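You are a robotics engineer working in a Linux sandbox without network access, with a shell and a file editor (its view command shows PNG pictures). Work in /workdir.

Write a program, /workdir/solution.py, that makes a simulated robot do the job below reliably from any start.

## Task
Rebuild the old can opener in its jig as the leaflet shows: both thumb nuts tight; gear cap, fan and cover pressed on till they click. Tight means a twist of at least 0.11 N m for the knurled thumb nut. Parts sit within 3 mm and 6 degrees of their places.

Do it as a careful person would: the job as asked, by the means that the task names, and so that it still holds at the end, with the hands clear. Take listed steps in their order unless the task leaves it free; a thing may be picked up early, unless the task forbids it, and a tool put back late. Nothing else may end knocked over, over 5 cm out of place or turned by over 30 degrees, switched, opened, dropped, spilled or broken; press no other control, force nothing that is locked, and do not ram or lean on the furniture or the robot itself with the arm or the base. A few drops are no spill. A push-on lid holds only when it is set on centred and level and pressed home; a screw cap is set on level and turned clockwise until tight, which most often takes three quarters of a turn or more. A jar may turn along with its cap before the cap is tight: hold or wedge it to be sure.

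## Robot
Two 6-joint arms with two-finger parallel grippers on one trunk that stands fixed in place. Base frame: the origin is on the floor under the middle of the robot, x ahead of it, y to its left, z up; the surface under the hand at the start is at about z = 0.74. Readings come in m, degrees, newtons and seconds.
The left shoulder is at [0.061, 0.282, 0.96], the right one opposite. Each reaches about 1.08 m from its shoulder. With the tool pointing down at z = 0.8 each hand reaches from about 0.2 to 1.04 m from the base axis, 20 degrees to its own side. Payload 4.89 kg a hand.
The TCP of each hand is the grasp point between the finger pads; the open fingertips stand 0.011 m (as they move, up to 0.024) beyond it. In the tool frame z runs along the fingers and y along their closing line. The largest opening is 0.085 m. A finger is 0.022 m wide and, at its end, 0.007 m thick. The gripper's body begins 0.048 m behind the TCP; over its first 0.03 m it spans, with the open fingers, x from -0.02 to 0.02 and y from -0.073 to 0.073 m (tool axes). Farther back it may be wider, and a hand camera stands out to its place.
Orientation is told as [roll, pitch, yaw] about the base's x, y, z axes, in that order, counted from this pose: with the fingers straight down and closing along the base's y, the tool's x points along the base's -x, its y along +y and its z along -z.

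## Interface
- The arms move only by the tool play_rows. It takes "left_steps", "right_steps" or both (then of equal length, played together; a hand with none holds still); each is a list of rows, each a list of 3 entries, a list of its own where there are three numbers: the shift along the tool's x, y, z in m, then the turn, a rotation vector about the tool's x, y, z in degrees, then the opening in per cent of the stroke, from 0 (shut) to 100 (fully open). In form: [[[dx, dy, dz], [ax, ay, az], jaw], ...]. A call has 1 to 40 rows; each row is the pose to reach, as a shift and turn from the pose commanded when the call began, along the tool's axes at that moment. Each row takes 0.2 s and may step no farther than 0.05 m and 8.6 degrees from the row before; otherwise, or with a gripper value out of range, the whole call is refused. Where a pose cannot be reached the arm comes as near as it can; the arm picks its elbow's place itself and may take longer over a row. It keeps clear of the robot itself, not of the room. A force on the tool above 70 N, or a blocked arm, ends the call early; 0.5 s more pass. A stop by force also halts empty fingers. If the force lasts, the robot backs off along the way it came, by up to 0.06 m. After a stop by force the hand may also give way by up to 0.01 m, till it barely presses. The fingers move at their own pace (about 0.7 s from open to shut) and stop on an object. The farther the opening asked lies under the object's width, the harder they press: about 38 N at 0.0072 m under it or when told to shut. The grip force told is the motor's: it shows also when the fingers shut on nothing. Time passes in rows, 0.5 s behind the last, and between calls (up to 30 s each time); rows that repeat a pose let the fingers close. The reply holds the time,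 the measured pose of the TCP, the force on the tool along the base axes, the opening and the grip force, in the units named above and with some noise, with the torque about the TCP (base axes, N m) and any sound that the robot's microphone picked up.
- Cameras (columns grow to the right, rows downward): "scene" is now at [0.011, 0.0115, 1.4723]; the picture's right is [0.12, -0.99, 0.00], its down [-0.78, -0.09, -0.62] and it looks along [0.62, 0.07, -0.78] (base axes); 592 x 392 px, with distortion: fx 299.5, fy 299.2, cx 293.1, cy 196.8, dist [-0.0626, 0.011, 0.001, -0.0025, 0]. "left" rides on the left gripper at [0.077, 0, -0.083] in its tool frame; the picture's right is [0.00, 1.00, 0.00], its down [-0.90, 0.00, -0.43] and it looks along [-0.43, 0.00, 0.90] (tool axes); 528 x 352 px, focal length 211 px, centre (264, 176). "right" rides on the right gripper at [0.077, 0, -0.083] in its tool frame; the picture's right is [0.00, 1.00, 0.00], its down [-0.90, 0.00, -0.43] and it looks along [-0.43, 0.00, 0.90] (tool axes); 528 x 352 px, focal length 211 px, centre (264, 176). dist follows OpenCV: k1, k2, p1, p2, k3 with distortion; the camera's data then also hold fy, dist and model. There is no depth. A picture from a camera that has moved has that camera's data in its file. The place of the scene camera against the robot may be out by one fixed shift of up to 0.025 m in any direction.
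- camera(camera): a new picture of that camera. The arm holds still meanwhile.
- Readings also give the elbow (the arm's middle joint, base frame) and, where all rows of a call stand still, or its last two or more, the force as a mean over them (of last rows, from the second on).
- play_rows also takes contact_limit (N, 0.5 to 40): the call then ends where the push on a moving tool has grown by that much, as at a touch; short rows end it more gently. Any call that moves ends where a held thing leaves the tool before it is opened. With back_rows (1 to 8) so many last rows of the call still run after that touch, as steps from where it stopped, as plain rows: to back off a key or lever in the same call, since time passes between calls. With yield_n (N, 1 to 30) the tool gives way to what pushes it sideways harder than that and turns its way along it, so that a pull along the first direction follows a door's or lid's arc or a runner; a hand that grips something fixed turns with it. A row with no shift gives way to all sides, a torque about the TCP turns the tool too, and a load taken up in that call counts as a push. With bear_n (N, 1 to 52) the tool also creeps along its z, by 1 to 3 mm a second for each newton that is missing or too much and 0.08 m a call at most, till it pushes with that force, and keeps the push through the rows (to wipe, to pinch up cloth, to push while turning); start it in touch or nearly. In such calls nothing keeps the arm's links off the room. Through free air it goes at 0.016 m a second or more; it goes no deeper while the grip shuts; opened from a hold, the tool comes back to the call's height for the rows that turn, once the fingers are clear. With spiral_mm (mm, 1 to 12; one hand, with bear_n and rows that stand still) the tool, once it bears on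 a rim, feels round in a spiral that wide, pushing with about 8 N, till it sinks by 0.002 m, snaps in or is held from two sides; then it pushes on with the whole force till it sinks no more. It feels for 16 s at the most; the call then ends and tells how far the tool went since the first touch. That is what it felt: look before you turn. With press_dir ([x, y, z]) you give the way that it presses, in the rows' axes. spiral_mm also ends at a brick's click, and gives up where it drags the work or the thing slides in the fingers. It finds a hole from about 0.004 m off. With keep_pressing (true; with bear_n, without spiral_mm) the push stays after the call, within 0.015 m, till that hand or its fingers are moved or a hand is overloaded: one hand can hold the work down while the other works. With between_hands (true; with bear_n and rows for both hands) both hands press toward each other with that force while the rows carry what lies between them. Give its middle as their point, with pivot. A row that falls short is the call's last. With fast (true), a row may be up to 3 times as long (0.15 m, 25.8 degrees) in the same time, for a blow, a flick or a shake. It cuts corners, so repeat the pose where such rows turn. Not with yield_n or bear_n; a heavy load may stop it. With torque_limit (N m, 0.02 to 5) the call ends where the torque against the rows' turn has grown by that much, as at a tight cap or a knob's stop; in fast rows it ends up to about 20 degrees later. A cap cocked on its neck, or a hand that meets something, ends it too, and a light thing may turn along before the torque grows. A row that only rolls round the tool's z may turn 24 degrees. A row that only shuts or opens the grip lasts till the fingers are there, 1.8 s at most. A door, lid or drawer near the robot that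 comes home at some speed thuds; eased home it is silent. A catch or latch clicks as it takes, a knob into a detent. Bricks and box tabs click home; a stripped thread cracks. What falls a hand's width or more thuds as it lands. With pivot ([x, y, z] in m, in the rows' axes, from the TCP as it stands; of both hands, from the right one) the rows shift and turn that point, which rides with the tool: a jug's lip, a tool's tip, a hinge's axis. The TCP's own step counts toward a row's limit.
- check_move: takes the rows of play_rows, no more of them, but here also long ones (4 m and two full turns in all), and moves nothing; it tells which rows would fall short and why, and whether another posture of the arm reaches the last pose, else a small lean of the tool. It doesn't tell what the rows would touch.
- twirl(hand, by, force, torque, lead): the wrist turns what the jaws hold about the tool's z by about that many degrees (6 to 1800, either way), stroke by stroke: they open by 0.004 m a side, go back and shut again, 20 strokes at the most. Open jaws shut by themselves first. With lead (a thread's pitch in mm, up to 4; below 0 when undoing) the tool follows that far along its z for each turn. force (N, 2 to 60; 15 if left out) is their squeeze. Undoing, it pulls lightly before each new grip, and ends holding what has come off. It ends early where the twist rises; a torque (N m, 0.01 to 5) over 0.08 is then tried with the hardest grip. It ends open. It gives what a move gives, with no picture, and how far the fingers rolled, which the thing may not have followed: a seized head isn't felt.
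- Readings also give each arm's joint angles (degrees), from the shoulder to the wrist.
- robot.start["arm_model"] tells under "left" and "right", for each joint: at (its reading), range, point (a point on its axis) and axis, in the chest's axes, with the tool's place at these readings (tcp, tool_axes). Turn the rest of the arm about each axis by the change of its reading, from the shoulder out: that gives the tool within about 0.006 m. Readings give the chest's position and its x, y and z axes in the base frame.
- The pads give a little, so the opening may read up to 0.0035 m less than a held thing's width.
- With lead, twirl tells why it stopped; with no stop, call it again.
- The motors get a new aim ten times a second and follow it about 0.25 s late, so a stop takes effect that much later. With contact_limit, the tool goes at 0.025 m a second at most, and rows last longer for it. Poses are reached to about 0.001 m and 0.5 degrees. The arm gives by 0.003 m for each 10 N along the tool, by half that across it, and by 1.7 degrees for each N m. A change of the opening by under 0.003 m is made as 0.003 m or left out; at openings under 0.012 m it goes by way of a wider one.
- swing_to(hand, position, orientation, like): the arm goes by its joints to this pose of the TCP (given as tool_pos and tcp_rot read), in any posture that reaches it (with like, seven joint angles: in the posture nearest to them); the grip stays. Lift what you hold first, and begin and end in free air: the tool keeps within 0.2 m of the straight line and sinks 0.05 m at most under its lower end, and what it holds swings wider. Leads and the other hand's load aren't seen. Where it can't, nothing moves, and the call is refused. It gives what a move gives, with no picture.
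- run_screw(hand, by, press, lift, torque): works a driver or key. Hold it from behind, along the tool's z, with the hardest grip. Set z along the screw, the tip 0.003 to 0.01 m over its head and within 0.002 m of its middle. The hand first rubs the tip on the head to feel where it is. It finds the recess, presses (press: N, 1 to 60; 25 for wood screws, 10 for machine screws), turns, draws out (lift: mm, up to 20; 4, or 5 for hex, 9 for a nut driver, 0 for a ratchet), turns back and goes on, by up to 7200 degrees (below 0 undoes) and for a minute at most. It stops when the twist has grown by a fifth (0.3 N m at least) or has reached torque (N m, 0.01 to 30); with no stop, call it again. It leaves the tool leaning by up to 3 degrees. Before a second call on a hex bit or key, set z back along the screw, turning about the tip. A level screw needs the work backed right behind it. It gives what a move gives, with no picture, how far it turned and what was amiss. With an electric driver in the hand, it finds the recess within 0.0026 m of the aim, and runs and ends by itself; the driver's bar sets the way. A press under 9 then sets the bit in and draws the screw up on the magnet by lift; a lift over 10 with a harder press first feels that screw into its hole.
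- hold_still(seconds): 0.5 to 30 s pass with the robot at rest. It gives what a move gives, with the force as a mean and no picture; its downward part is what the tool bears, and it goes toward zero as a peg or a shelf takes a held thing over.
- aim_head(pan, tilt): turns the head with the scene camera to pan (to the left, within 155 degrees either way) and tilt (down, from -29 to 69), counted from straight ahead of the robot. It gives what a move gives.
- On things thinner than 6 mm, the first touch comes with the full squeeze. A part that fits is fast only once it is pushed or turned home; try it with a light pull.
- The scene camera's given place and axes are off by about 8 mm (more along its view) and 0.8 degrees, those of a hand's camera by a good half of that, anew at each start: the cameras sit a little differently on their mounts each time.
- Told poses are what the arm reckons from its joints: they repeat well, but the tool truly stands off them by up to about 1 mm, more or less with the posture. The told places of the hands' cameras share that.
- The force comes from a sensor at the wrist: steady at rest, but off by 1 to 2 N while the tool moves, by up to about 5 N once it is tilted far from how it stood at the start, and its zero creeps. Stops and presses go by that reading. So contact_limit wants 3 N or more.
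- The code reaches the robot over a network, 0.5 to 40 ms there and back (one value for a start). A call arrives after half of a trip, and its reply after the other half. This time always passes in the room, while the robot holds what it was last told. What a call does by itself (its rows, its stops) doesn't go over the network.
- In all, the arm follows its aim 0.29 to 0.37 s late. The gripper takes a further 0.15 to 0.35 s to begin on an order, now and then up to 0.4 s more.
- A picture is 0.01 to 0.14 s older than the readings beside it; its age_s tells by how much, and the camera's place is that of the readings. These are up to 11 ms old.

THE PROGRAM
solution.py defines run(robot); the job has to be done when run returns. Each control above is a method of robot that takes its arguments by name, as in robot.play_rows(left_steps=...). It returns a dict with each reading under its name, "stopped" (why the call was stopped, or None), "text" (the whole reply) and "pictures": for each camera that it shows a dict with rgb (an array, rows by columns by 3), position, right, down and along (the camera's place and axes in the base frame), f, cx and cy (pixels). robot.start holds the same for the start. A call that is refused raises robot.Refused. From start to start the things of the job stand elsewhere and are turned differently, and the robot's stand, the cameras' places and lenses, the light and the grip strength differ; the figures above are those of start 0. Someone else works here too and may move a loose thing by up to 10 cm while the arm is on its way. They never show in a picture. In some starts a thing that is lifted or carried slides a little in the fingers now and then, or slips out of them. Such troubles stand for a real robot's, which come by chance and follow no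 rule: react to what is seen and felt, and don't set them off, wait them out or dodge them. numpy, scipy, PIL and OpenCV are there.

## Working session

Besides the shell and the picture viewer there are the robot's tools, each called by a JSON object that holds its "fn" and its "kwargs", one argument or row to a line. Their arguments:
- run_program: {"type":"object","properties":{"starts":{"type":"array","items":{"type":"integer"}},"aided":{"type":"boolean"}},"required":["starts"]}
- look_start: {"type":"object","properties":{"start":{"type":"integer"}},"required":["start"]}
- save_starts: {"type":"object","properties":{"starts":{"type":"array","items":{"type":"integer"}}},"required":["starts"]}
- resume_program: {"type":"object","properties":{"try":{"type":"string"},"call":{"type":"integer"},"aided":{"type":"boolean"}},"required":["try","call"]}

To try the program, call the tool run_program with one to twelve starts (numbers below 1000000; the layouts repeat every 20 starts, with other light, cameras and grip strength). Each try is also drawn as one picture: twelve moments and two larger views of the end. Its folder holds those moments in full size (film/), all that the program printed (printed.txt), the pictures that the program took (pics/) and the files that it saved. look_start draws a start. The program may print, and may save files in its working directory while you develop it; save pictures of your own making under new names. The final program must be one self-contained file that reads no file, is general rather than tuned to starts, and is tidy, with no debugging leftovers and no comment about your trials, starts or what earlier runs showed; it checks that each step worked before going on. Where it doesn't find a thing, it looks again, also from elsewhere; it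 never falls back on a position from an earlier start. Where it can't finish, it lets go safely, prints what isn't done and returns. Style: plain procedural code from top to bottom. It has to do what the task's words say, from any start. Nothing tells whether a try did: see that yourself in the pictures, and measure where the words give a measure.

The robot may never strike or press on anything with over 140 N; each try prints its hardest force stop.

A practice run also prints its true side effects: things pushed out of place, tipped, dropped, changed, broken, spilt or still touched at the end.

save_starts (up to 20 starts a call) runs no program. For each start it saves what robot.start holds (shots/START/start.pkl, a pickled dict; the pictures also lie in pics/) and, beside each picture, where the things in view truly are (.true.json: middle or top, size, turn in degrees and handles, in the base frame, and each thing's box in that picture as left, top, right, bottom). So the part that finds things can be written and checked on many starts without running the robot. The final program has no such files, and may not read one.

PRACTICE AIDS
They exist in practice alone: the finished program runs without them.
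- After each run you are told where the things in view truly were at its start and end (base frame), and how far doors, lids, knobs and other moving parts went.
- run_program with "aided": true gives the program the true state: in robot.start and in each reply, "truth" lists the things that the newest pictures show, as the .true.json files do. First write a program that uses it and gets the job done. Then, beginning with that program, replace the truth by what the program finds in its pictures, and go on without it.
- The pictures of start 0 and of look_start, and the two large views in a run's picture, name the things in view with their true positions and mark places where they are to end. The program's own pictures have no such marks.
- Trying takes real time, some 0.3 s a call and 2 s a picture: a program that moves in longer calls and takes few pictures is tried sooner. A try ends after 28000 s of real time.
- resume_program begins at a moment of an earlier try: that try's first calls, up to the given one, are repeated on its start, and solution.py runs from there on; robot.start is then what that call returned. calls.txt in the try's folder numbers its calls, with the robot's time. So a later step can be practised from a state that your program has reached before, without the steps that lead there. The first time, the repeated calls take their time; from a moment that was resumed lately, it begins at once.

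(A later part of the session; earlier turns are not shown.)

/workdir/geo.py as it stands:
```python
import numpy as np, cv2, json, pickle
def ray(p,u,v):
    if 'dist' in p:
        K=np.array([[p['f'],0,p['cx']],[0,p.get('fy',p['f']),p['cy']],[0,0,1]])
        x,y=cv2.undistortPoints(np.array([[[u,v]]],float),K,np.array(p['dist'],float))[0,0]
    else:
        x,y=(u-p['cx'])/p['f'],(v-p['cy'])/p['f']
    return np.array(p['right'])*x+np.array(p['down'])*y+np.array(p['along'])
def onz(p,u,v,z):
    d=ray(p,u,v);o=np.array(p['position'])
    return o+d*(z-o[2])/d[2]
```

```bash
cd /workdir; cat > lib0.py <<'E'
import numpy as np, cv2, pickle, math
from scipy.spatial.transform import Rotation as Rot
R0=np.diag([-1.,1.,-1.])
def rmat(rpy): return Rot.from_euler('xyz',rpy,degrees=True).as_matrix()@R0
S={}
def init(robot):
    S['robot']=robot; S['r']=robot.start
    for h in ('left','right'):
        S[h]=dict(p=np.array(robot.start[h+'_tool_pos']),R=rmat(robot.start[h+'_tcp_rot']),jaw=100.)
def meas(h):
    r=S['r']; return np.array(r[h+'_tool_pos']),rmat(r[h+'_tcp_rot'])
def goto(h,p,rpy=None,jaw=None,step=0.045,astep=8,**kw):
    c=S[h]; p=np.array(p,float); R=c['R'] if rpy is None else rmat(rpy)
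    if jaw is not None: c['jaw']=jaw
    d=c['R'].T@(p-c['p']); a=Rot.from_matrix(c['R'].T@R).as_rotvec(degrees=True)
    n=max(1,math.ceil(np.linalg.norm(d)/step),math.ceil(np.linalg.norm(a)/astep))
    rows=[[list(map(float,d*k/n)),list(map(float,a*k/n)),float(c['jaw'])] for k in range(1,n+1)]
    r=S['robot'].play_rows(**{h+'_steps':rows},**kw); S['r']=r
    c['p']=p;c['R']=R
    if r['stopped']:
        c['p'],c['R']=meas(h)
    pm,Rm=meas(h)
    print(h,'t',r['clock'],'err',np.round((pm-p)*1000,1),np.round(Rot.from_matrix(Rm@R.T).as_rotvec(degrees=True),2),r['stopped'],'F',r[h+'_ft_force'],'w',r[h+'_width'])
    return r
shots=[]
def shot(cam,tag=''):
    r=S['robot'].camera(camera=cam); S['r']=r
    p=dict(r['pictures'][cam]); p['tag']=tag; p['cam']=cam; p['truth']=r.get('truth')
    p['read']={k:v for k,v in r.items() if k not in('pictures','truth')}
    shots.append(p); return p
def dump(): pickle.dump(shots,open('shots.pkl','wb'))
E
cat lib0.py > solution.py; cat >> solution.py <<'E'
def run(robot):
    init(robot)
    print(robot.start.get('truth'))
    r=goto('left',[0.5,0.45,1.05])
    print(r['text']); print(r.keys(), r['pictures'].keys())
    goto('right',[0.70,-0.1,0.95],[0,-45,0]); shot('right')
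    print(S['r']['text'])
    goto('right',[0.78,-0.1,0.90],[0,-45,0]); shot('right')
    goto('right',[0.70,-0.1,1.0],[0,0,0]); shot('right')
    goto('right',[0.60,0.05,0.95],[0,0,0]); shot('right')
    goto('right',[0.63,0.05,0.87],[0,0,0]); shot('right')
    goto('right',[0.68,0.05,0.87],[0,0,0]); shot('right')
    goto('right',[0.55,-0.3,1.05],[0,0,0]); shot('scene')
    dump()
E
```

```text
(no output)
```

{"fn": "run_program", "kwargs": {
  "starts": [0],
  "aided": true
}}

```text
start 0: the program ran to its end; ended at 14 s after 15 calls; force stops 0; side effects: none; picture: runs/003_start0/film.png
truly, at the start (base frame, m): bronze bush middle [0.531, 0.192, 0.747], turned -29.0 degrees; bronze bush middle [0.734, 0.186, 0.747], turned -144.0 degrees; thick drive shaft middle [0.629, 0.287, 0.766], turned -89.0 degrees; thin idler pin middle [0.63, 0.239, 0.767], turned -89.0 degrees; large drive gear middle [0.51, 0.435, 0.749], turned -142.0 degrees; red idler gear middle [0.764, 0.02, 0.753], turned -6.0 degrees; motor rotor middle [0.501, -0.059, 0.782], turned -151.0 degrees; brass spacer middle [0.355, -0.057, 0.75], turned -99.0 degrees; brass spacer middle [0.723, -0.199, 0.75], turned 170.0 degrees; motor stator middle [0.759, -0.102, 0.755], turned -165.0 degrees; bearing bridge middle [0.683, -0.386, 0.744], turned 166.0 degrees; micro switch block middle [0.534, -0.196, 0.751], turned 165.0 degrees; iron foot weight middle [0.767, 0.091, 0.756], turned -115.0 degrees; gear retaining cap middle [0.489, 0.036, 0.745], turned 119.0 degrees; knurled thumb nut middle [0.768, -0.182, 0.745], turned 112.0 degrees; knurled thumb nut middle [0.585, -0.221, 0.745], turned -119.0 degrees
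truly, at the end (base frame, m): bronze bush middle [0.531, 0.192, 0.747], turned -29.0 degrees; bronze bush middle [0.734, 0.186, 0.747], turned -144.0 degrees; thick drive shaft middle [0.629, 0.287, 0.766], turned -89.0 degrees; thin idler pin middle [0.63, 0.239, 0.767], turned -89.0 degrees; large drive gear middle [0.51, 0.435, 0.749], turned -142.0 degrees; red idler gear middle [0.764, 0.02, 0.753], turned -6.0 degrees; motor rotor middle [0.501, -0.059, 0.782], turned -151.0 degrees; brass spacer middle [0.355, -0.057, 0.75], turned -99.0 degrees; brass spacer middle [0.723, -0.199, 0.75], turned 170.0 degrees; motor stator middle [0.759, -0.102, 0.755], turned -165.0 degrees; bearing bridge middle [0.683, -0.386, 0.744], turned 166.0 degrees; micro switch block middle [0.534, -0.196, 0.751], turned 165.0 degrees; iron foot weight middle [0.767, 0.091, 0.756], turned -115.0 degrees; gear retaining cap middle [0.489, 0.036, 0.745], turned 119.0 degrees; knurled thumb nut middle [0.768, -0.182, 0.745], turned 112.0 degrees; knurled thumb nut middle [0.585, -0.221, 0.745], turned -119.0 degrees
74, 0.763]}, {'name': 'iron foot weight', 'centre': [0.767, 0.091, 0.756], 'size': [0.02, 0.076, 0.032], 'yaw': -115.0, 'tilt': 0, 'foot_top_z': [0.74, 0.772]}, {'name': 'gear retaining cap', 'centre': [0.489, 0.036, 0.745], 'size': [0.016, 0.016, 0.01], 'yaw': 119.0, 'tilt': 0, 'foot_top_z': [0.74, 0.75]}, {'name': 'knurled thumb nut', 'centre': [0.768, -0.182, 0.745], 'size': [0.018, 0.018, 0.01], 'yaw': 112.0, 'tilt': 0, 'foot_top_z': [0.74, 0.75]}, {'name': 'knurled thumb nut', 'centre': [0.585, -0.221, 0.745], 'size': [0.018, 0.018, 0.01], 'yaw': -119.0, 'tilt': 0, 'foot_top_z': [0.74, 0.75]}]
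left t 1.5 err [-0.4  0.2 -0.3] [-0.2  0.  -0. ] None F [0.5, -0.1, 0.1] w 0.0853
clock: 1.5
left_tool_pos: [0.4996, 0.4502, 1.0497]
left_tcp_rot: [-0.1, -0.1, 0.0]
left_ft_force: [0.5, -0.1, 0.1]
left_moment: [0.03, 0.07, 0.01]
left_width: 0.0853
left_grip_force: 0.0
left_joint angles: [-21.7, -8.5, 0.0, 111.5, 103.1, 89.9, -21.7]
left_elbow: [0.0038, 0.39, 1.3799]
right_tool_pos: [0.6252, -0.176, 1.0769]
right_tcp_rot: [0.0, 0.0, 0.0]
right_ft_force: [-0.1, 0.3, 0.0]
right_moment: [-0.04, 0.0, 0.01]
right_width: 0.0853
right_grip_force: 0.1
right_joint angles: [10.8, 15.3, 0.0, 82.2, 97.5, 90.0, 10.8]
right_elbow: [0.169, -0.3919, 1.3699]
left joints allow a turn about the tool's z of: [150.0, -190.0]
chest position: [-0.0002, 0.0001, 0.96]
chest axes: [[1.0, 0.0001, 0.0], [-0.0001, 1.0, -0.0001], [0.0, 0.0001, 1.0]]
head pan, tilt: [6.8, 51.5]
dict_keys(['stopped', 'text', 'clock', 'left_tool_pos', 'left_tcp_rot', 'left_ft_force', 'left_moment', 'left_width', 'left_grip_force', 'left_joint angles', 'left_elbow', 'right_tool_pos', 'right_tcp_rot', 'right_ft_force', 'right_moment', 'right_width', 'right_grip_force', 'right_joint angles', 'right_elbow', "left joints allow a turn about the tool's z of", 'chest position', 'chest axes', 'head pan, tilt', 'truth', 'pictures']) dict_keys([])
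right t 3.4 err [ 0.1 -0.3 -0.1] [-0.07  0.2  -0.07] None F [0.9, -0.1, 1.0] w 0.0853
taken
right t 4.8 err [-0.3  0.   0.1] [-0.14  0.1  -0.14] None F [0.6, -0.1, 0.1] w 0.0853
right t 6.7 err [-0.5  0.5  0. ] [-0.2  0.   0. ] None F [-0.4, -0.3, -0.3] w 0.0853
right t 8.6 err [-0.2  0.   0.4] [0. 0. 0.] None F [0.1, -0.2, -0.4] w 0.0853
right t 9.8 err [0.3 0.5 0.9] [0.  0.1 0. ] None F [-0.2, -0.2, -0.1] w 0.0853
right t 10.9 err [-0.7 -0.1  0.5] [0.  0.2 0. ] None F [-0.1, 0.0, -0.4] w 0.0853
right t 13.7 err [-0.5  0.3 -0.1] [ 0.2 -0.1  0. ] None F [0.2, 0.7, -0.5] w 0.0853
```

```bash
cd /workdir; ls -R runs/003_start0; cat runs/003_start0/calls.txt; python3 - <<'E'
import pickle,cv2,numpy as np
S=pickle.load(open('runs/003_start0/shots.pkl','rb'))
for i,p in enumerate(S):
    im=p['rgb']
    if p['cam']!='scene': im=im[::-1,::-1]
    cv2.imwrite(f'v/a{i}.png',cv2.resize(im,None,fx=3,fy=3,interpolation=cv2.INTER_CUBIC)[:,:,::-1])
    print([t['name'] for t in p['truth']])
E
```

```text
runs/003_start0:
calls.txt
film
film.png
pics
printed.txt
shots.pkl
solution.py

runs/003_start0/film:
00_0s.png
01_0s.png
02_7s.png
03_7s.png
04_7s.png
05_14s.png
06_14s.png
07_14s.png
08_14s.png
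09_14s.png
10_14s.png
11_14s.png

runs/003_start0/pics:
000_left.json
000_left.png
000_right.json
000_right.png
000_scene.json
000_scene.png
003_right.json
003_right.png
005_right.json
005_right.png
008_right.json
008_right.png
010_right.json
010_right.png
012_right.json
012_right.png
014_right.json
014_right.png
017_scene.json
017_scene.png
1 1.5 s play_rows
2 3.4 s play_rows
3 3.5 s camera
4 4.8 s play_rows
5 4.8 s camera
6 6.7 s play_rows
7 6.8 s camera
8 8.6 s play_rows
9 8.6 s camera
10 9.8 s play_rows
11 9.8 s camera
12 10.9 s play_rows
13 10.9 s camera
14 13.7 s play_rows
15 13.7 s camera
['bronze bush', 'bronze bush', 'thick drive shaft', 'thin idler pin', 'large drive gear', 'red idler gear', 'motor rotor', 'brass spacer', 'brass spacer', 'motor stator', 'bearing bridge', 'micro switch block', 'iron foot weight', 'gear retaining cap', 'knurled thumb nut', 'knurled thumb nut']
['bronze bush', 'bronze bush', 'thick drive shaft', 'thin idler pin', 'large drive gear', 'red idler gear', 'motor rotor', 'brass spacer', 'brass spacer', 'motor stator', 'bearing bridge', 'micro switch block', 'iron foot weight', 'gear retaining cap', 'knurled thumb nut', 'knurled thumb nut']
['bronze bush', 'bronze bush', 'thick drive shaft', 'thin idler pin', 'large drive gear', 'red idler gear', 'motor rotor', 'brass spacer', 'brass spacer', 'motor stator', 'bearing bridge', 'micro switch block', 'iron foot weight', 'gear retaining cap', 'knurled thumb nut', 'knurled thumb nut']
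['bronze bush', 'bronze bush', 'thick drive shaft', 'thin idler pin', 'large drive gear', 'red idler gear', 'motor rotor', 'brass spacer', 'brass spacer', 'motor stator', 'bearing bridge', 'micro switch block', 'iron foot weight', 'gear retaining cap', 'knurled thumb nut', 'knurled thumb nut']
['bronze bush', 'bronze bush', 'thick drive shaft', 'thin idler pin', 'large drive gear', 'red idler gear', 'motor rotor', 'brass spacer', 'brass spacer', 'motor stator', 'bearing bridge', 'micro switch block', 'iron foot weight', 'gear retaining cap', 'knurled thumb nut', 'knurled thumb nut']
['bronze bush', 'bronze bush', 'thick drive shaft', 'thin idler pin', 'large drive gear', 'red idler gear', 'motor rotor', 'brass spacer', 'brass spacer', 'motor stator', 'bearing bridge', 'micro switch block', 'iron foot weight', 'gear retaining cap', 'knurled thumb nut', 'knurled thumb nut']
['bronze bush', 'bronze bush', 'thick drive shaft', 'thin idler pin', 'large drive gear', 'red idler gear', 'motor rotor', 'brass spacer', 'brass spacer', 'motor stator', 'bearing bridge', 'micro switch block', 'iron foot weight', 'gear retaining cap', 'knurled thumb nut', 'knurled thumb nut']
```

View /workdir/v/a1.png

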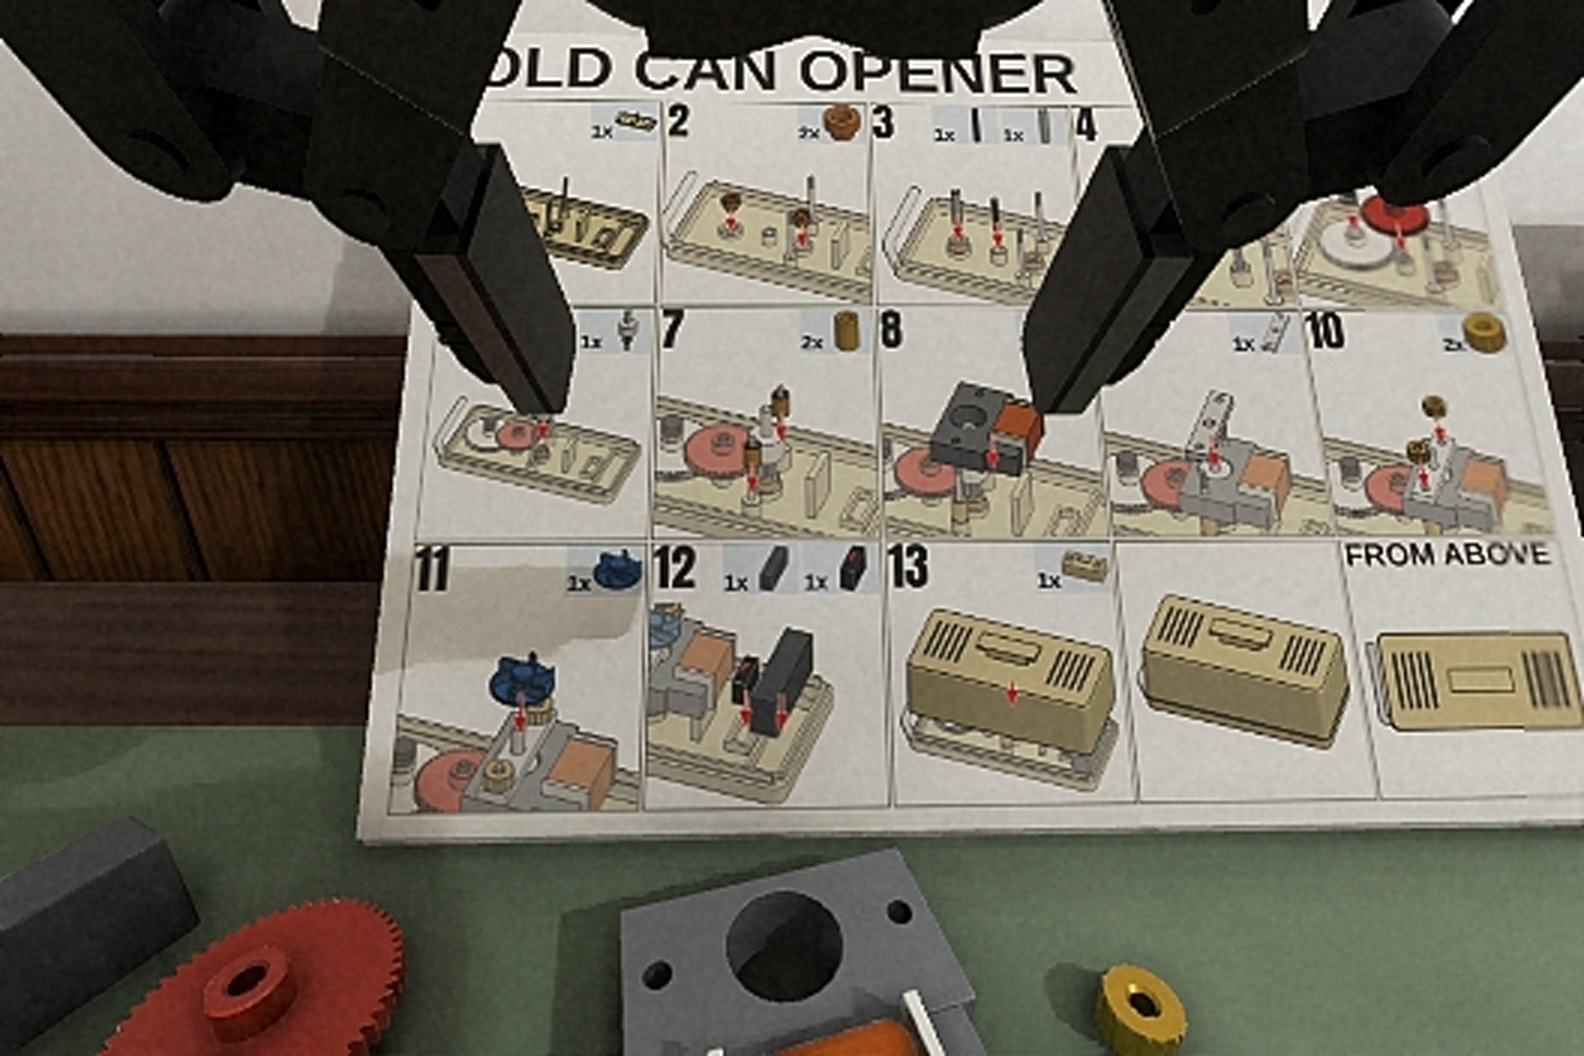

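View /workdir/v/a4.png

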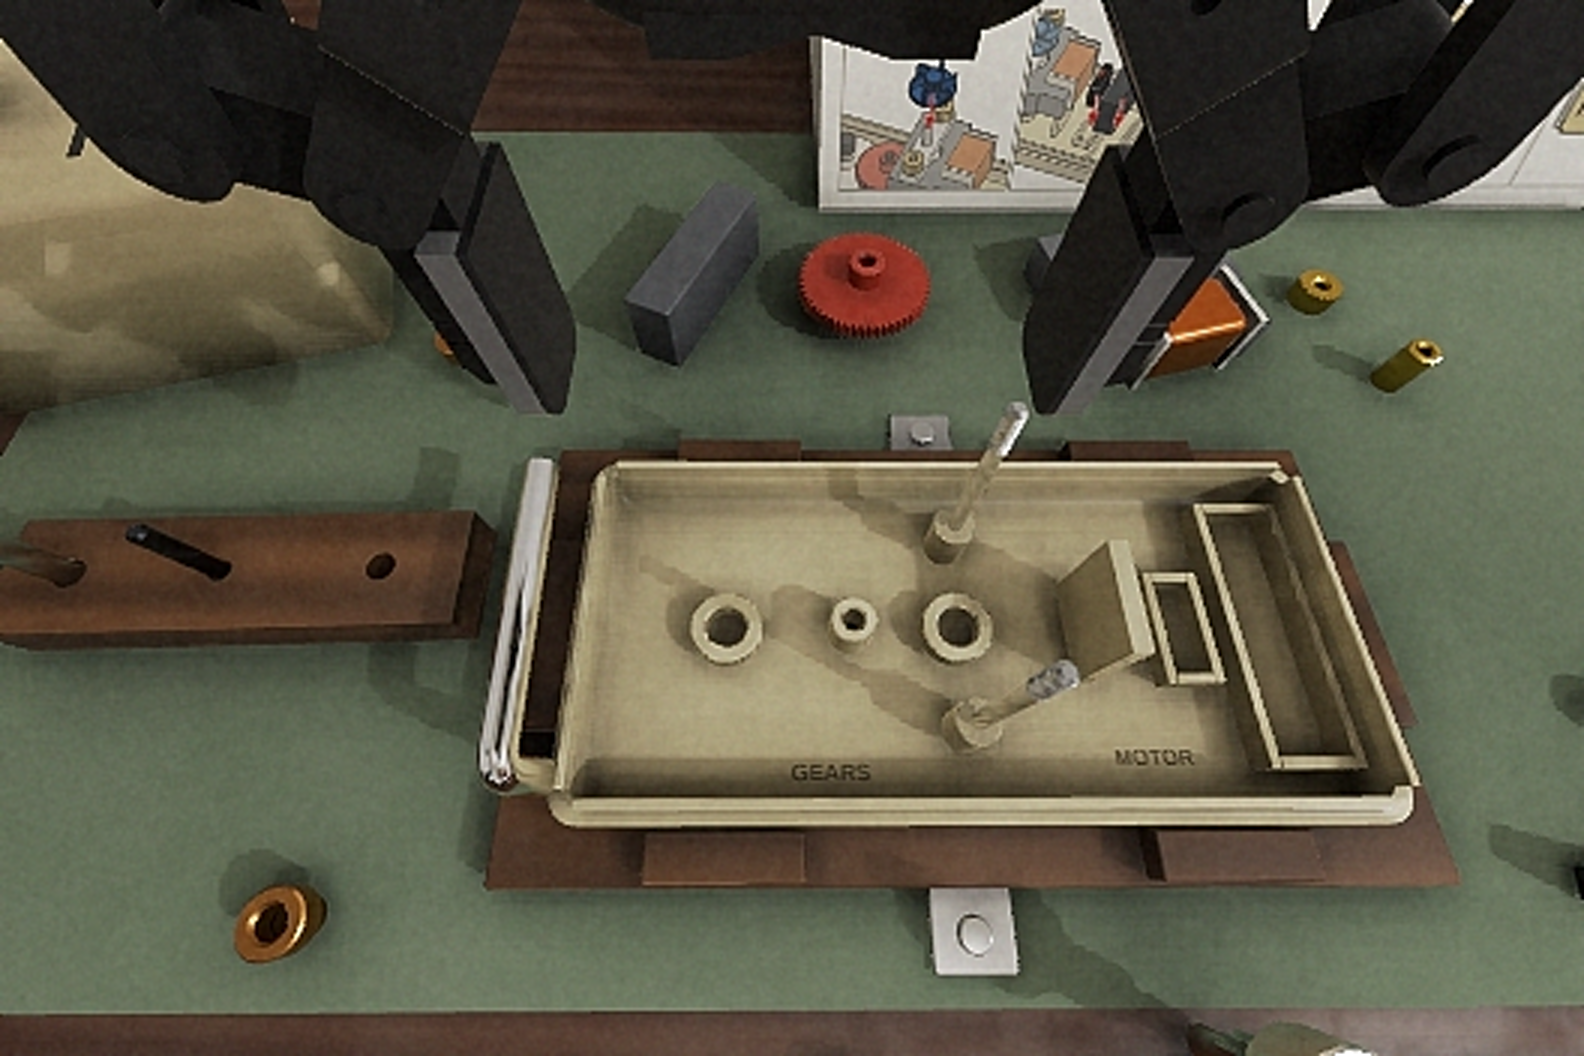

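```bash
cd /workdir; python3 - <<'E'
from geo import *
S=pickle.load(open('runs/003_start0/shots.pkl','rb'))
def uv(x,y): return (527-(x-1)/3,351-(y-1)/3)
print(onz(S[1],*uv(360,843),0.74),onz(S[1],*uv(1580,830),0.74),onz(S[4],*uv(820,210),0.74))
for n,(x,y) in dict(b1=(726,628),b2=(853,621),b3=(957,627)).items():
    print(n,[onz(S[4],*uv(x,y),z).round(4) for z in (0.76,0.77)])
E
```

```text
[0.82394935 0.03825945 0.74      ] [ 0.82957415 -0.36173684  0.74      ] [0.82593487 0.03643539 0.74      ]
b1 [array([0.6096, 0.0711, 0.76  ]), array([0.6067, 0.0701, 0.77  ])]
b2 [array([0.6119, 0.031 , 0.76  ]), array([0.6089, 0.032 , 0.77  ])]
b3 [array([ 0.61  , -0.0017,  0.76  ]), array([0.607, 0.001, 0.77 ])]
```

View /workdir/v/a0.png

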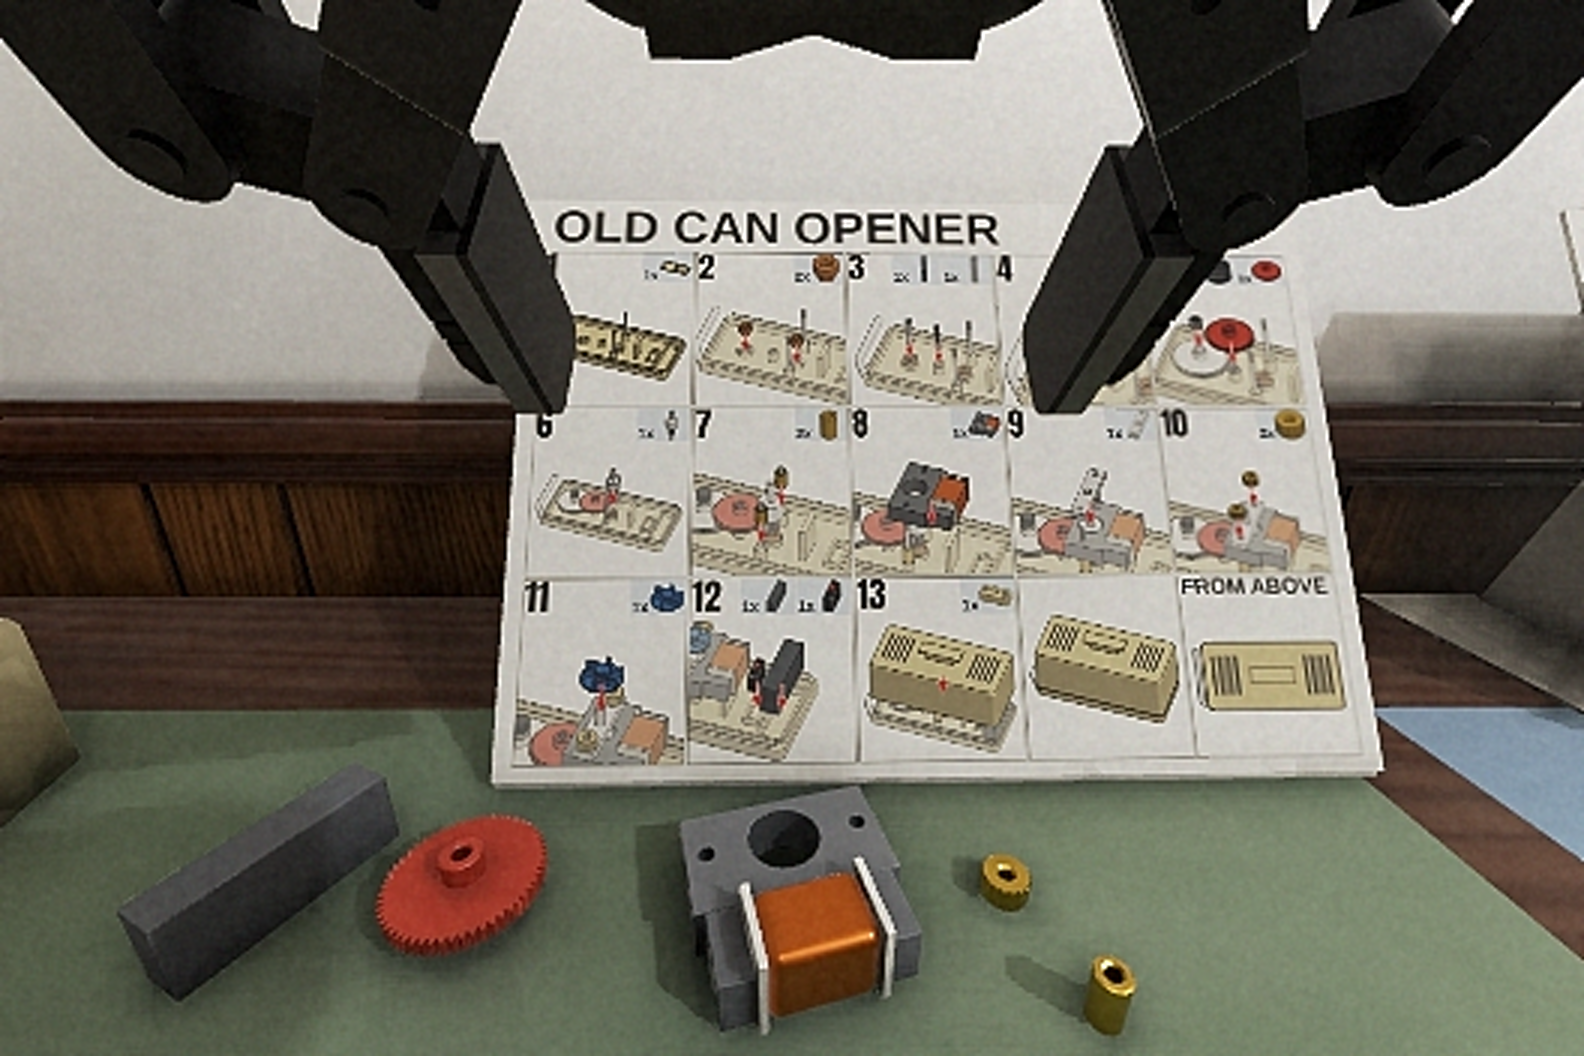

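```bash
cd /workdir; cat lib0.py > solution.py; cat >> solution.py <<'E'
def run(robot):
    init(robot)
    goto('left',[0.45,0.5,1.05])
    goto('right',[0.72,-0.1,1.0],[0,-60,0])
    u=np.array([np.sin(np.radians(27)),0,np.cos(np.radians(27))]); n=np.array([-u[2],0,u[0]])
    for s,ys in ((0.275,(-0.03,-0.16,-0.29)),(0.19,(-0.29,-0.16,-0.03)),(0.115,(-0.03,-0.16,-0.29))):
        for y in ys:
            goto('right',np.array([0.826,y,0.74])+u*s+n*0.035,[0,-60,0]); shot('right','leaf')
    goto('right',[0.70,-0.2,0.95],[0,0,0])
    P={'bridge':(0.683,-0.386),'nut':(0.585,-0.221),'switch':(0.534,-0.196),'fan':(0.47,-0.24),'spacer':(0.723,-0.199),'stator':(0.759,-0.102)}
    for k,(x,y) in P.items():
        goto('right',[x+0.03,y,0.81],[0,0,0]); shot('right',k)
        goto('right',[x-0.01,y,0.81],[0,0,0]); shot('right',k)
    goto('right',[0.55,-0.15,0.9],[0,0,0])
    goto('right',[0.53,-0.059,0.86],[0,0,0]); shot('right','rotor')
    goto('right',[0.50,-0.059,0.87],[0,-45,0]); shot('right','rotor')
    goto('right',[0.46,-0.059,0.84],[0,-55,0]); shot('right','rotor')
    goto('right',[0.45,-0.059,0.9],[0,0,0])
    goto('right',[0.50,0.036,0.9],[0,0,0])
    goto('right',[0.50,0.036,0.80],[0,0,0]); shot('right','cap')
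    goto('right',[0.50,0.036,0.88],[0,0,0])
    for y in (0.08,0.0,-0.08):
        for x in (0.60,0.65,0.70):
            goto('right',[x,y,0.85],[0,0,0]); shot('right','base')
    goto('right',[0.6,0.0,0.87],[0,-45,0]); shot('right','base')
    goto('right',[0.6,-0.05,0.87],[45,0,0]); shot('right','base')
    goto('right',[0.6,-0.05,0.87],[0,0,90]); shot('right','base')
    goto('right',[0.6,0.05,0.87],[0,0,90]); shot('right','base')
    goto('right',[0.5,-0.35,1.05],[0,0,0])
    P={'gear':(0.51,0.435),'bush':(0.531,0.192),'pins':(0.63,0.26)}
    for k,(x,y) in P.items():
        goto('left',[x+0.03,y,0.83],[0,0,0]); shot('left',k)
        goto('left',[x-0.01,y,0.82],[0,-35,0]); shot('left',k)
    goto('left',[0.65,0.3,0.92],[0,0,0])
    for x in (0.72,0.8,0.88):
        goto('left',[x,0.33,0.92],[0,0,0]); shot('left','cover')
    goto('left',[0.7,0.33,0.92],[0,-45,0]); shot('left','cover')
    dump()
E
```

```text
(no output)
```

{"fn": "run_program", "kwargs": {
  "starts": [0]
}}

```text
start 0: the program ran to its end; ended at 88 s after 105 calls; force stops 0; side effects: none; picture: runs/004_start0/film.png
truly, at the start (base frame, m): bronze bush middle [0.531, 0.192, 0.747], turned -29.0 degrees; bronze bush middle [0.734, 0.186, 0.747], turned -144.0 degrees; thick drive shaft middle [0.629, 0.287, 0.766], turned -89.0 degrees; thin idler pin middle [0.63, 0.239, 0.767], turned -89.0 degrees; large drive gear middle [0.51, 0.435, 0.749], turned -142.0 degrees; red idler gear middle [0.764, 0.02, 0.753], turned -6.0 degrees; motor rotor middle [0.501, -0.059, 0.782], turned -151.0 degrees; brass spacer middle [0.355, -0.057, 0.75], turned -99.0 degrees; brass spacer middle [0.723, -0.199, 0.75], turned 170.0 degrees; motor stator middle [0.759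, -0.102, 0.755], turned -165.0 degrees; bearing bridge middle [0.683, -0.386, 0.744], turned 166.0 degrees; micro switch block middle [0.534, -0.196, 0.751], turned 165.0 degrees; iron foot weight middle [0.767, 0.091, 0.756], turned -115.0 degrees; gear retaining cap middle [0.489, 0.036, 0.745], turned 119.0 degrees; knurled thumb nut middle [0.768, -0.182, 0.745], turned 112.0 degrees; knurled thumb nut middle [0.585, -0.221, 0.745], turned -119.0 degrees
truly, at the end (base frame, m): bronze bush middle [0.531, 0.192, 0.747], turned -29.0 degrees; bronze bush middle [0.734, 0.186, 0.747], turned -144.0 degrees; large drive gear middle [0.51, 0.435, 0.749], turned -142.0 degrees; red idler gear middle [0.764, 0.02, 0.753], turned -6.0 degrees; motor rotor middle [0.501, -0.059, 0.782], turned -151.0 degrees; brass spacer middle [0.355, -0.057, 0.75], turned -99.0 degrees; brass spacer middle [0.723, -0.199, 0.75], turned 170.0 degrees; motor stator middle [0.759, -0.102, 0.755], turned -165.0 degrees; bearing bridge middle [0.683, -0.386, 0.744], turned 166.0 degrees; micro switch block middle [0.534, -0.196, 0.751], turned 165.0 degrees; iron foot weight middle [0.767, 0.091, 0.756], turned -115.0 degrees; gear retaining cap middle [0.493, 0.116, 0.745], turned 111.0 degrees; knurled thumb nut middle [0.585, -0.221, 0.745], turned -119.0 degrees; blue cooling fan middle [0.513, -0.266, 0.746], turned -81.0 degrees; can opener cover middle [0.766, 0.351, 0.787], turned -75.0 degrees; shaft holder middle [0.63, 0.235, 0.75], turned -89.0 degrees
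rr [-0.3  0.5  1.2] [ 0.3 -0.2  0.1] None F [-0.1, 0.0, -0.6] w 0.0853
right t 45.6 err [-0.7  0.8  0.4] [-0.   0.1  0.1] None F [-0.1, -0.3, -0.4] w 0.0853
right t 46.9 err [-0.4  1.2  1.2] [0.1 0.  0. ] None F [-0.3, 0.3, 0.1] w 0.0853
right t 48.0 err [-0.5  0.7  0.6] [ 0.2 -0.1  0. ] None F [-0.2, -0.1, -0.7] w 0.0853
right t 49.3 err [-0.6  1.3  0.7] [-0.   0.2  0.1] None F [0.0, 0.0, -0.4] w 0.0853
right t 50.5 err [-0.4  0.8  1.4] [0.2 0.1 0.1] None F [-0.4, -0.4, -0.9] w 0.0853
right t 51.6 err [-0.7  1.2  1.7] [0.1 0.1 0.1] None F [0.3, 0.0, -0.3] w 0.0853
right t 53.0 err [-0.5  1.   1.4] [ 0.3 -0.2  0. ] None F [-0.3, 0.3, -0.6] w 0.0853
right t 54.1 err [-0.4  0.6  1.4] [0.1 0.1 0.1] None F [-0.8, 0.0, -0.6] w 0.0853
right t 55.3 err [-0.7  0.8  1.2] [0.1 0.1 0.1] None F [-0.5, 0.1, -0.6] w 0.0853
right t 56.6 err [-0.4  0.7  1.4] [ 0.3 -0.2  0. ] None F [0.2, 0.4, -0.1] w 0.0853
right t 57.8 err [-0.3  0.9  0.9] [ 0.1  0.1 -0. ] None F [-0.3, 0.0, -0.2] w 0.0853
right t 58.9 err [-0.4  0.9  1.1] [0.1 0.1 0.1] None F [-0.7, -0.1, -0.3] w 0.0853
right t 60.8 err [-0.4  0.3  1.2] [ 0.07 -0.   -0.13] None F [1.1, -0.3, 0.5] w 0.0853
right t 63.2 err [-0.9  1.1  1.4] [ 0.2 -0.2 -0.2] None F [-0.8, 0.1, -1.4] w 0.0853
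right t 66.5 err [-0.4  0.8  1.1] [0.3 0.1 0.2] None F [0.2, -0.2, -0.1] w 0.0853
right t 67.9 err [-0.8  0.8  1.1] [0.2 0.1 0.1] None F [0.1, -0.4, -0.3] w 0.0853
right t 71.0 err [-0.2  0.8  0.2] [ 0.1 -0.2  0. ] None F [0.3, 0.1, -0.8] w 0.0853
left t 72.0 err [-70.6  30.9 204. ] [-0.2 -0.3 -0.4] stopped in row 3 (left hand): the arm was blocked; the commanded pose is now the measured one F [-0.8, -0.1, 0.2] w 0.0853
left t 73.8 err [-1.  -0.8 -0.1] [0.  0.2 0. ] None F [0.5, 0.6, 1.0] w 0.0853
left t 75.9 err [-1.  -1.   0.6] [-0.1  0.2  0.1] None F [-1.1, 0.0, -0.1] w 0.0853
left t 77.9 err [-0.9 -0.8  0.7] [-0.   0.1  0.1] None F [0.7, -0.3, 1.6] w 0.0853
left t 79.6 err [-1.1 -1.   0.1] [-0.2  0.2  0. ] None F [-0.8, 0.8, -0.6] w 0.0853
left t 81.3 err [-1.1 -0.5  0. ] [-0.16  0.2  -0.01] None F [1.5, 0.2, 1.0] w 0.0853
left t 83.1 err [-1.1 -0.9 -0.7] [-0.2 -0.1 -0.1] None F [-0.4, 0.1, -0.2] w 0.0853
left t 84.2 err [-1.  -0.8 -0.3] [-0.2  0.1 -0.1] None F [-1.0, 0.5, 1.1] w 0.0853
left t 85.4 err [-0.8 -0.4 -1. ] [-0.1  0.3 -0.1] None F [-0.3, -0.1, 0.3] w 0.0853
left t 86.5 err [-1.3 -0.4 -0.9] [-0.1  0.3 -0.1] None F [-0.4, 0.2, 0.4] w 0.0853
left t 88.4 err [-1.6 -0.5 -0.5] [ 0.  -0.1  0.2] None F [1.4, 0.5, 0.9] w 0.0853
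```

```bash
cd /workdir; head -30 runs/004_start0/printed.txt; python3 - <<'E'
import pickle,cv2,numpy as np
from geo import *
S=pickle.load(open('runs/004_start0/shots.pkl','rb'))
print([(i,p['tag']) for i,p in enumerate(S)])
u=np.array([np.sin(np.radians(27)),0,np.cos(np.radians(27))])
# rectify the leaflet
res=0.0002
W,H=int(0.41/res),int(0.28/res)
out=np.zeros((H,W,3),np.uint8); best=np.full((H,W),1e9)
X,Y=np.meshgrid(np.arange(W)*res,(H-np.arange(H))*res)
P=np.array([0.826,0.043,0.74])+X[...,None]*np.array([0.012,-1,0])+Y[...,None]*u
for p in S[:9]:
    d=P-p['position']; z=d@p['along']; U=(d@p['right'])/z*p['f']+p['cx']; V=(d@p['down'])/z*p['f']+p['cy']
    im=cv2.remap(p['rgb'],U.astype('f4'),V.astype('f4'),cv2.INTER_LANCZOS4)
    c=np.hypot((U-264)*0.8,V-100)+1e6*((V<2)|(V>205))
    m=c<best; out[m]=im[m]; best[m]=c[m]
cv2.imwrite('v/leaf.png',out[:,:,::-1])
E
```

```text
left t 1.9 err [ 14.5 -33.3  -1.9] [-0.4 -0.2 -0.6] stopped in row 6 (left hand): the arm was blocked (forearm on something outside); the commanded pose is now the measured one F [-1.3, 0.0, 0.9] w 0.0853
right t 4.2 err [0.1 0.4 1.2] [0.1  0.3  0.07] None F [1.3, 0.8, 0.7] w 0.0853
right t 6.2 err [-0.6  0.5  0.7] [0.1  0.1  0.07] None F [1.7, 0.3, 0.6] w 0.0853
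right t 7.5 err [-0.6  1.4  1. ] [ 0.15 -0.1   0.06] None F [1.7, 0.9, 0.5] w 0.0853
right t 8.8 err [-0.3  1.   0.8] [ 0.15 -0.1   0.06] None F [1.9, 1.3, 0.8] w 0.0853
right t 10.1 err [-0.4  1.   0.3] [ 0.1  -0.1  -0.03] None F [2.2, 0.2, 0.4] w 0.0853
right t 11.5 err [-0.4  0.6  0.6] [ 0.05 -0.   -0.11] None F [1.3, 0.1, 0.7] w 0.0853
right t 12.8 err [-0.2  0.9  0.4] [ 0.05 -0.   -0.11] None F [1.7, 0.3, 0.7] w 0.0853
right t 13.9 err [-0.3  0.9  1.4] [ 0.15 -0.2   0.06] None F [2.1, 0.5, 0.9] w 0.0853
right t 15.3 err [-0.2  1.5  0.5] [ 0.15 -0.1   0.06] None F [1.5, 1.0, 0.6] w 0.0853
right t 16.6 err [-0.4  1.2  0.7] [ 0.15 -0.1   0.06] None F [1.4, 0.7, 0.7] w 0.0853
right t 19.0 err [-0.4  0.5  0.6] [-0.1 -0.3  0.3] None F [-0.4, -0.1, -0.4] w 0.0853
right t 20.9 err [0.5 1.1 0.2] [ 0.1 -0.1  0.3] None F [-0.3, 0.2, -0.2] w 0.0853
right t 21.8 err [ 0.   0.7 -0.7] [ 0.  -0.3  0.3] None F [0.3, 0.0, -0.1] w 0.0853
right t 23.4 err [-0.4  0.6  0.8] [-0.2 -0.2  0.3] None F [-0.3, -0.2, -0.4] w 0.0853
right t 24.5 err [-0.3  1.   0.8] [ 0.  -0.2  0.3] None F [0.4, 0.2, -0.6] w 0.0853
right t 25.6 err [-0.3  0.8  0.5] [ 0.  -0.2  0.3] None F [0.1, 0.2, -0.4] w 0.0853
right t 27.4 err [-0.6  1.4  0.5] [ 0.  -0.2  0.3] None F [0.0, 0.5, -0.4] w 0.0853
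right t 28.6 err [-0.1  1.8  0.3] [ 0.1 -0.2  0.3] None F [0.0, 0.6, -0.5] w 0.0853
right t 29.5 err [ 0.   1.8 -0.2] [ 0.  -0.3  0.3] None F [0.2, 0.5, -0.2] w 0.0853
right t 32.6 err [-0.1  1.   0.6] [ 0.  -0.2  0.3] None F [-0.8, -0.4, -1.0] w 0.0853
right t 33.6 err [-0.6  1.2  0.5] [ 0.  -0.3  0.3] None F [0.1, -0.3, -0.8] w 0.0853
right t 34.9 err [0.  0.9 1. ] [-0.1 -0.   0.3] None F [-0.6, -0.3, -0.4] w 0.0853
right t 35.9 err [-0.4  1.   0.9] [ 0.  -0.3  0.3] None F [0.4, -0.1, -0.6] w 0.0853
right t 37.6 err [-0.7  0.7  0.4] [ 0.1 -0.4  0.3] None F [-0.1, 0.3, -0.6] w 0.0853
right t 38.9 err [-0.1  0.8  1.2] [-0.1 -0.2  0.3] None F [0.0, -0.4, -0.7] w 0.0853
right t 41.0 err [-0.8  0.5  0.8] [0.35 0.1  0.05] None F [1.2, 0.2, 0.4] w 0.0853
right t 42.1 err [-0.8  0.4  0.9] [0.06 0.1  0.28] None F [1.2, 0.4, 0.5] w 0.0853
right t 44.3 err [-0.3  0.5  1.2] [ 0.3 -0.2  0.1] None F [-0.1, 0.0, -0.6] w 0.0853
right t 45.6 err [-0.7  0.8  0.4] [-0.   0.1  0.1] None F [-0.1, -0.3, -0.4] w 0.0853
[(0, 'leaf'), (1, 'leaf'), (2, 'leaf'), (3, 'leaf'), (4, 'leaf'), (5, 'leaf'), (6, 'leaf'), (7, 'leaf'), (8, 'leaf'), (9, 'bridge'), (10, 'bridge'), (11, 'nut'), (12, 'nut'), (13, 'switch'), (14, 'switch'), (15, 'fan'), (16, 'fan'), (17, 'spacer'), (18, 'spacer'), (19, 'stator'), (20, 'stator'), (21, 'rotor'), (22, 'rotor'), (23, 'rotor'), (24, 'cap'), (25, 'base'), (26, 'base'), (27, 'base'), (28, 'base'), (29, 'base'), (30, 'base'), (31, 'base'), (32, 'base'), (33, 'base'), (34, 'base'), (35, 'base'), (36, 'base'), (37, 'base'), (38, 'gear'), (39, 'gear'), (40, 'bush'), (41, 'bush'), (42, 'pins'), (43, 'pins'), (44, 'cover'), (45, 'cover'), (46, 'cover'), (47, 'cover')]
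```

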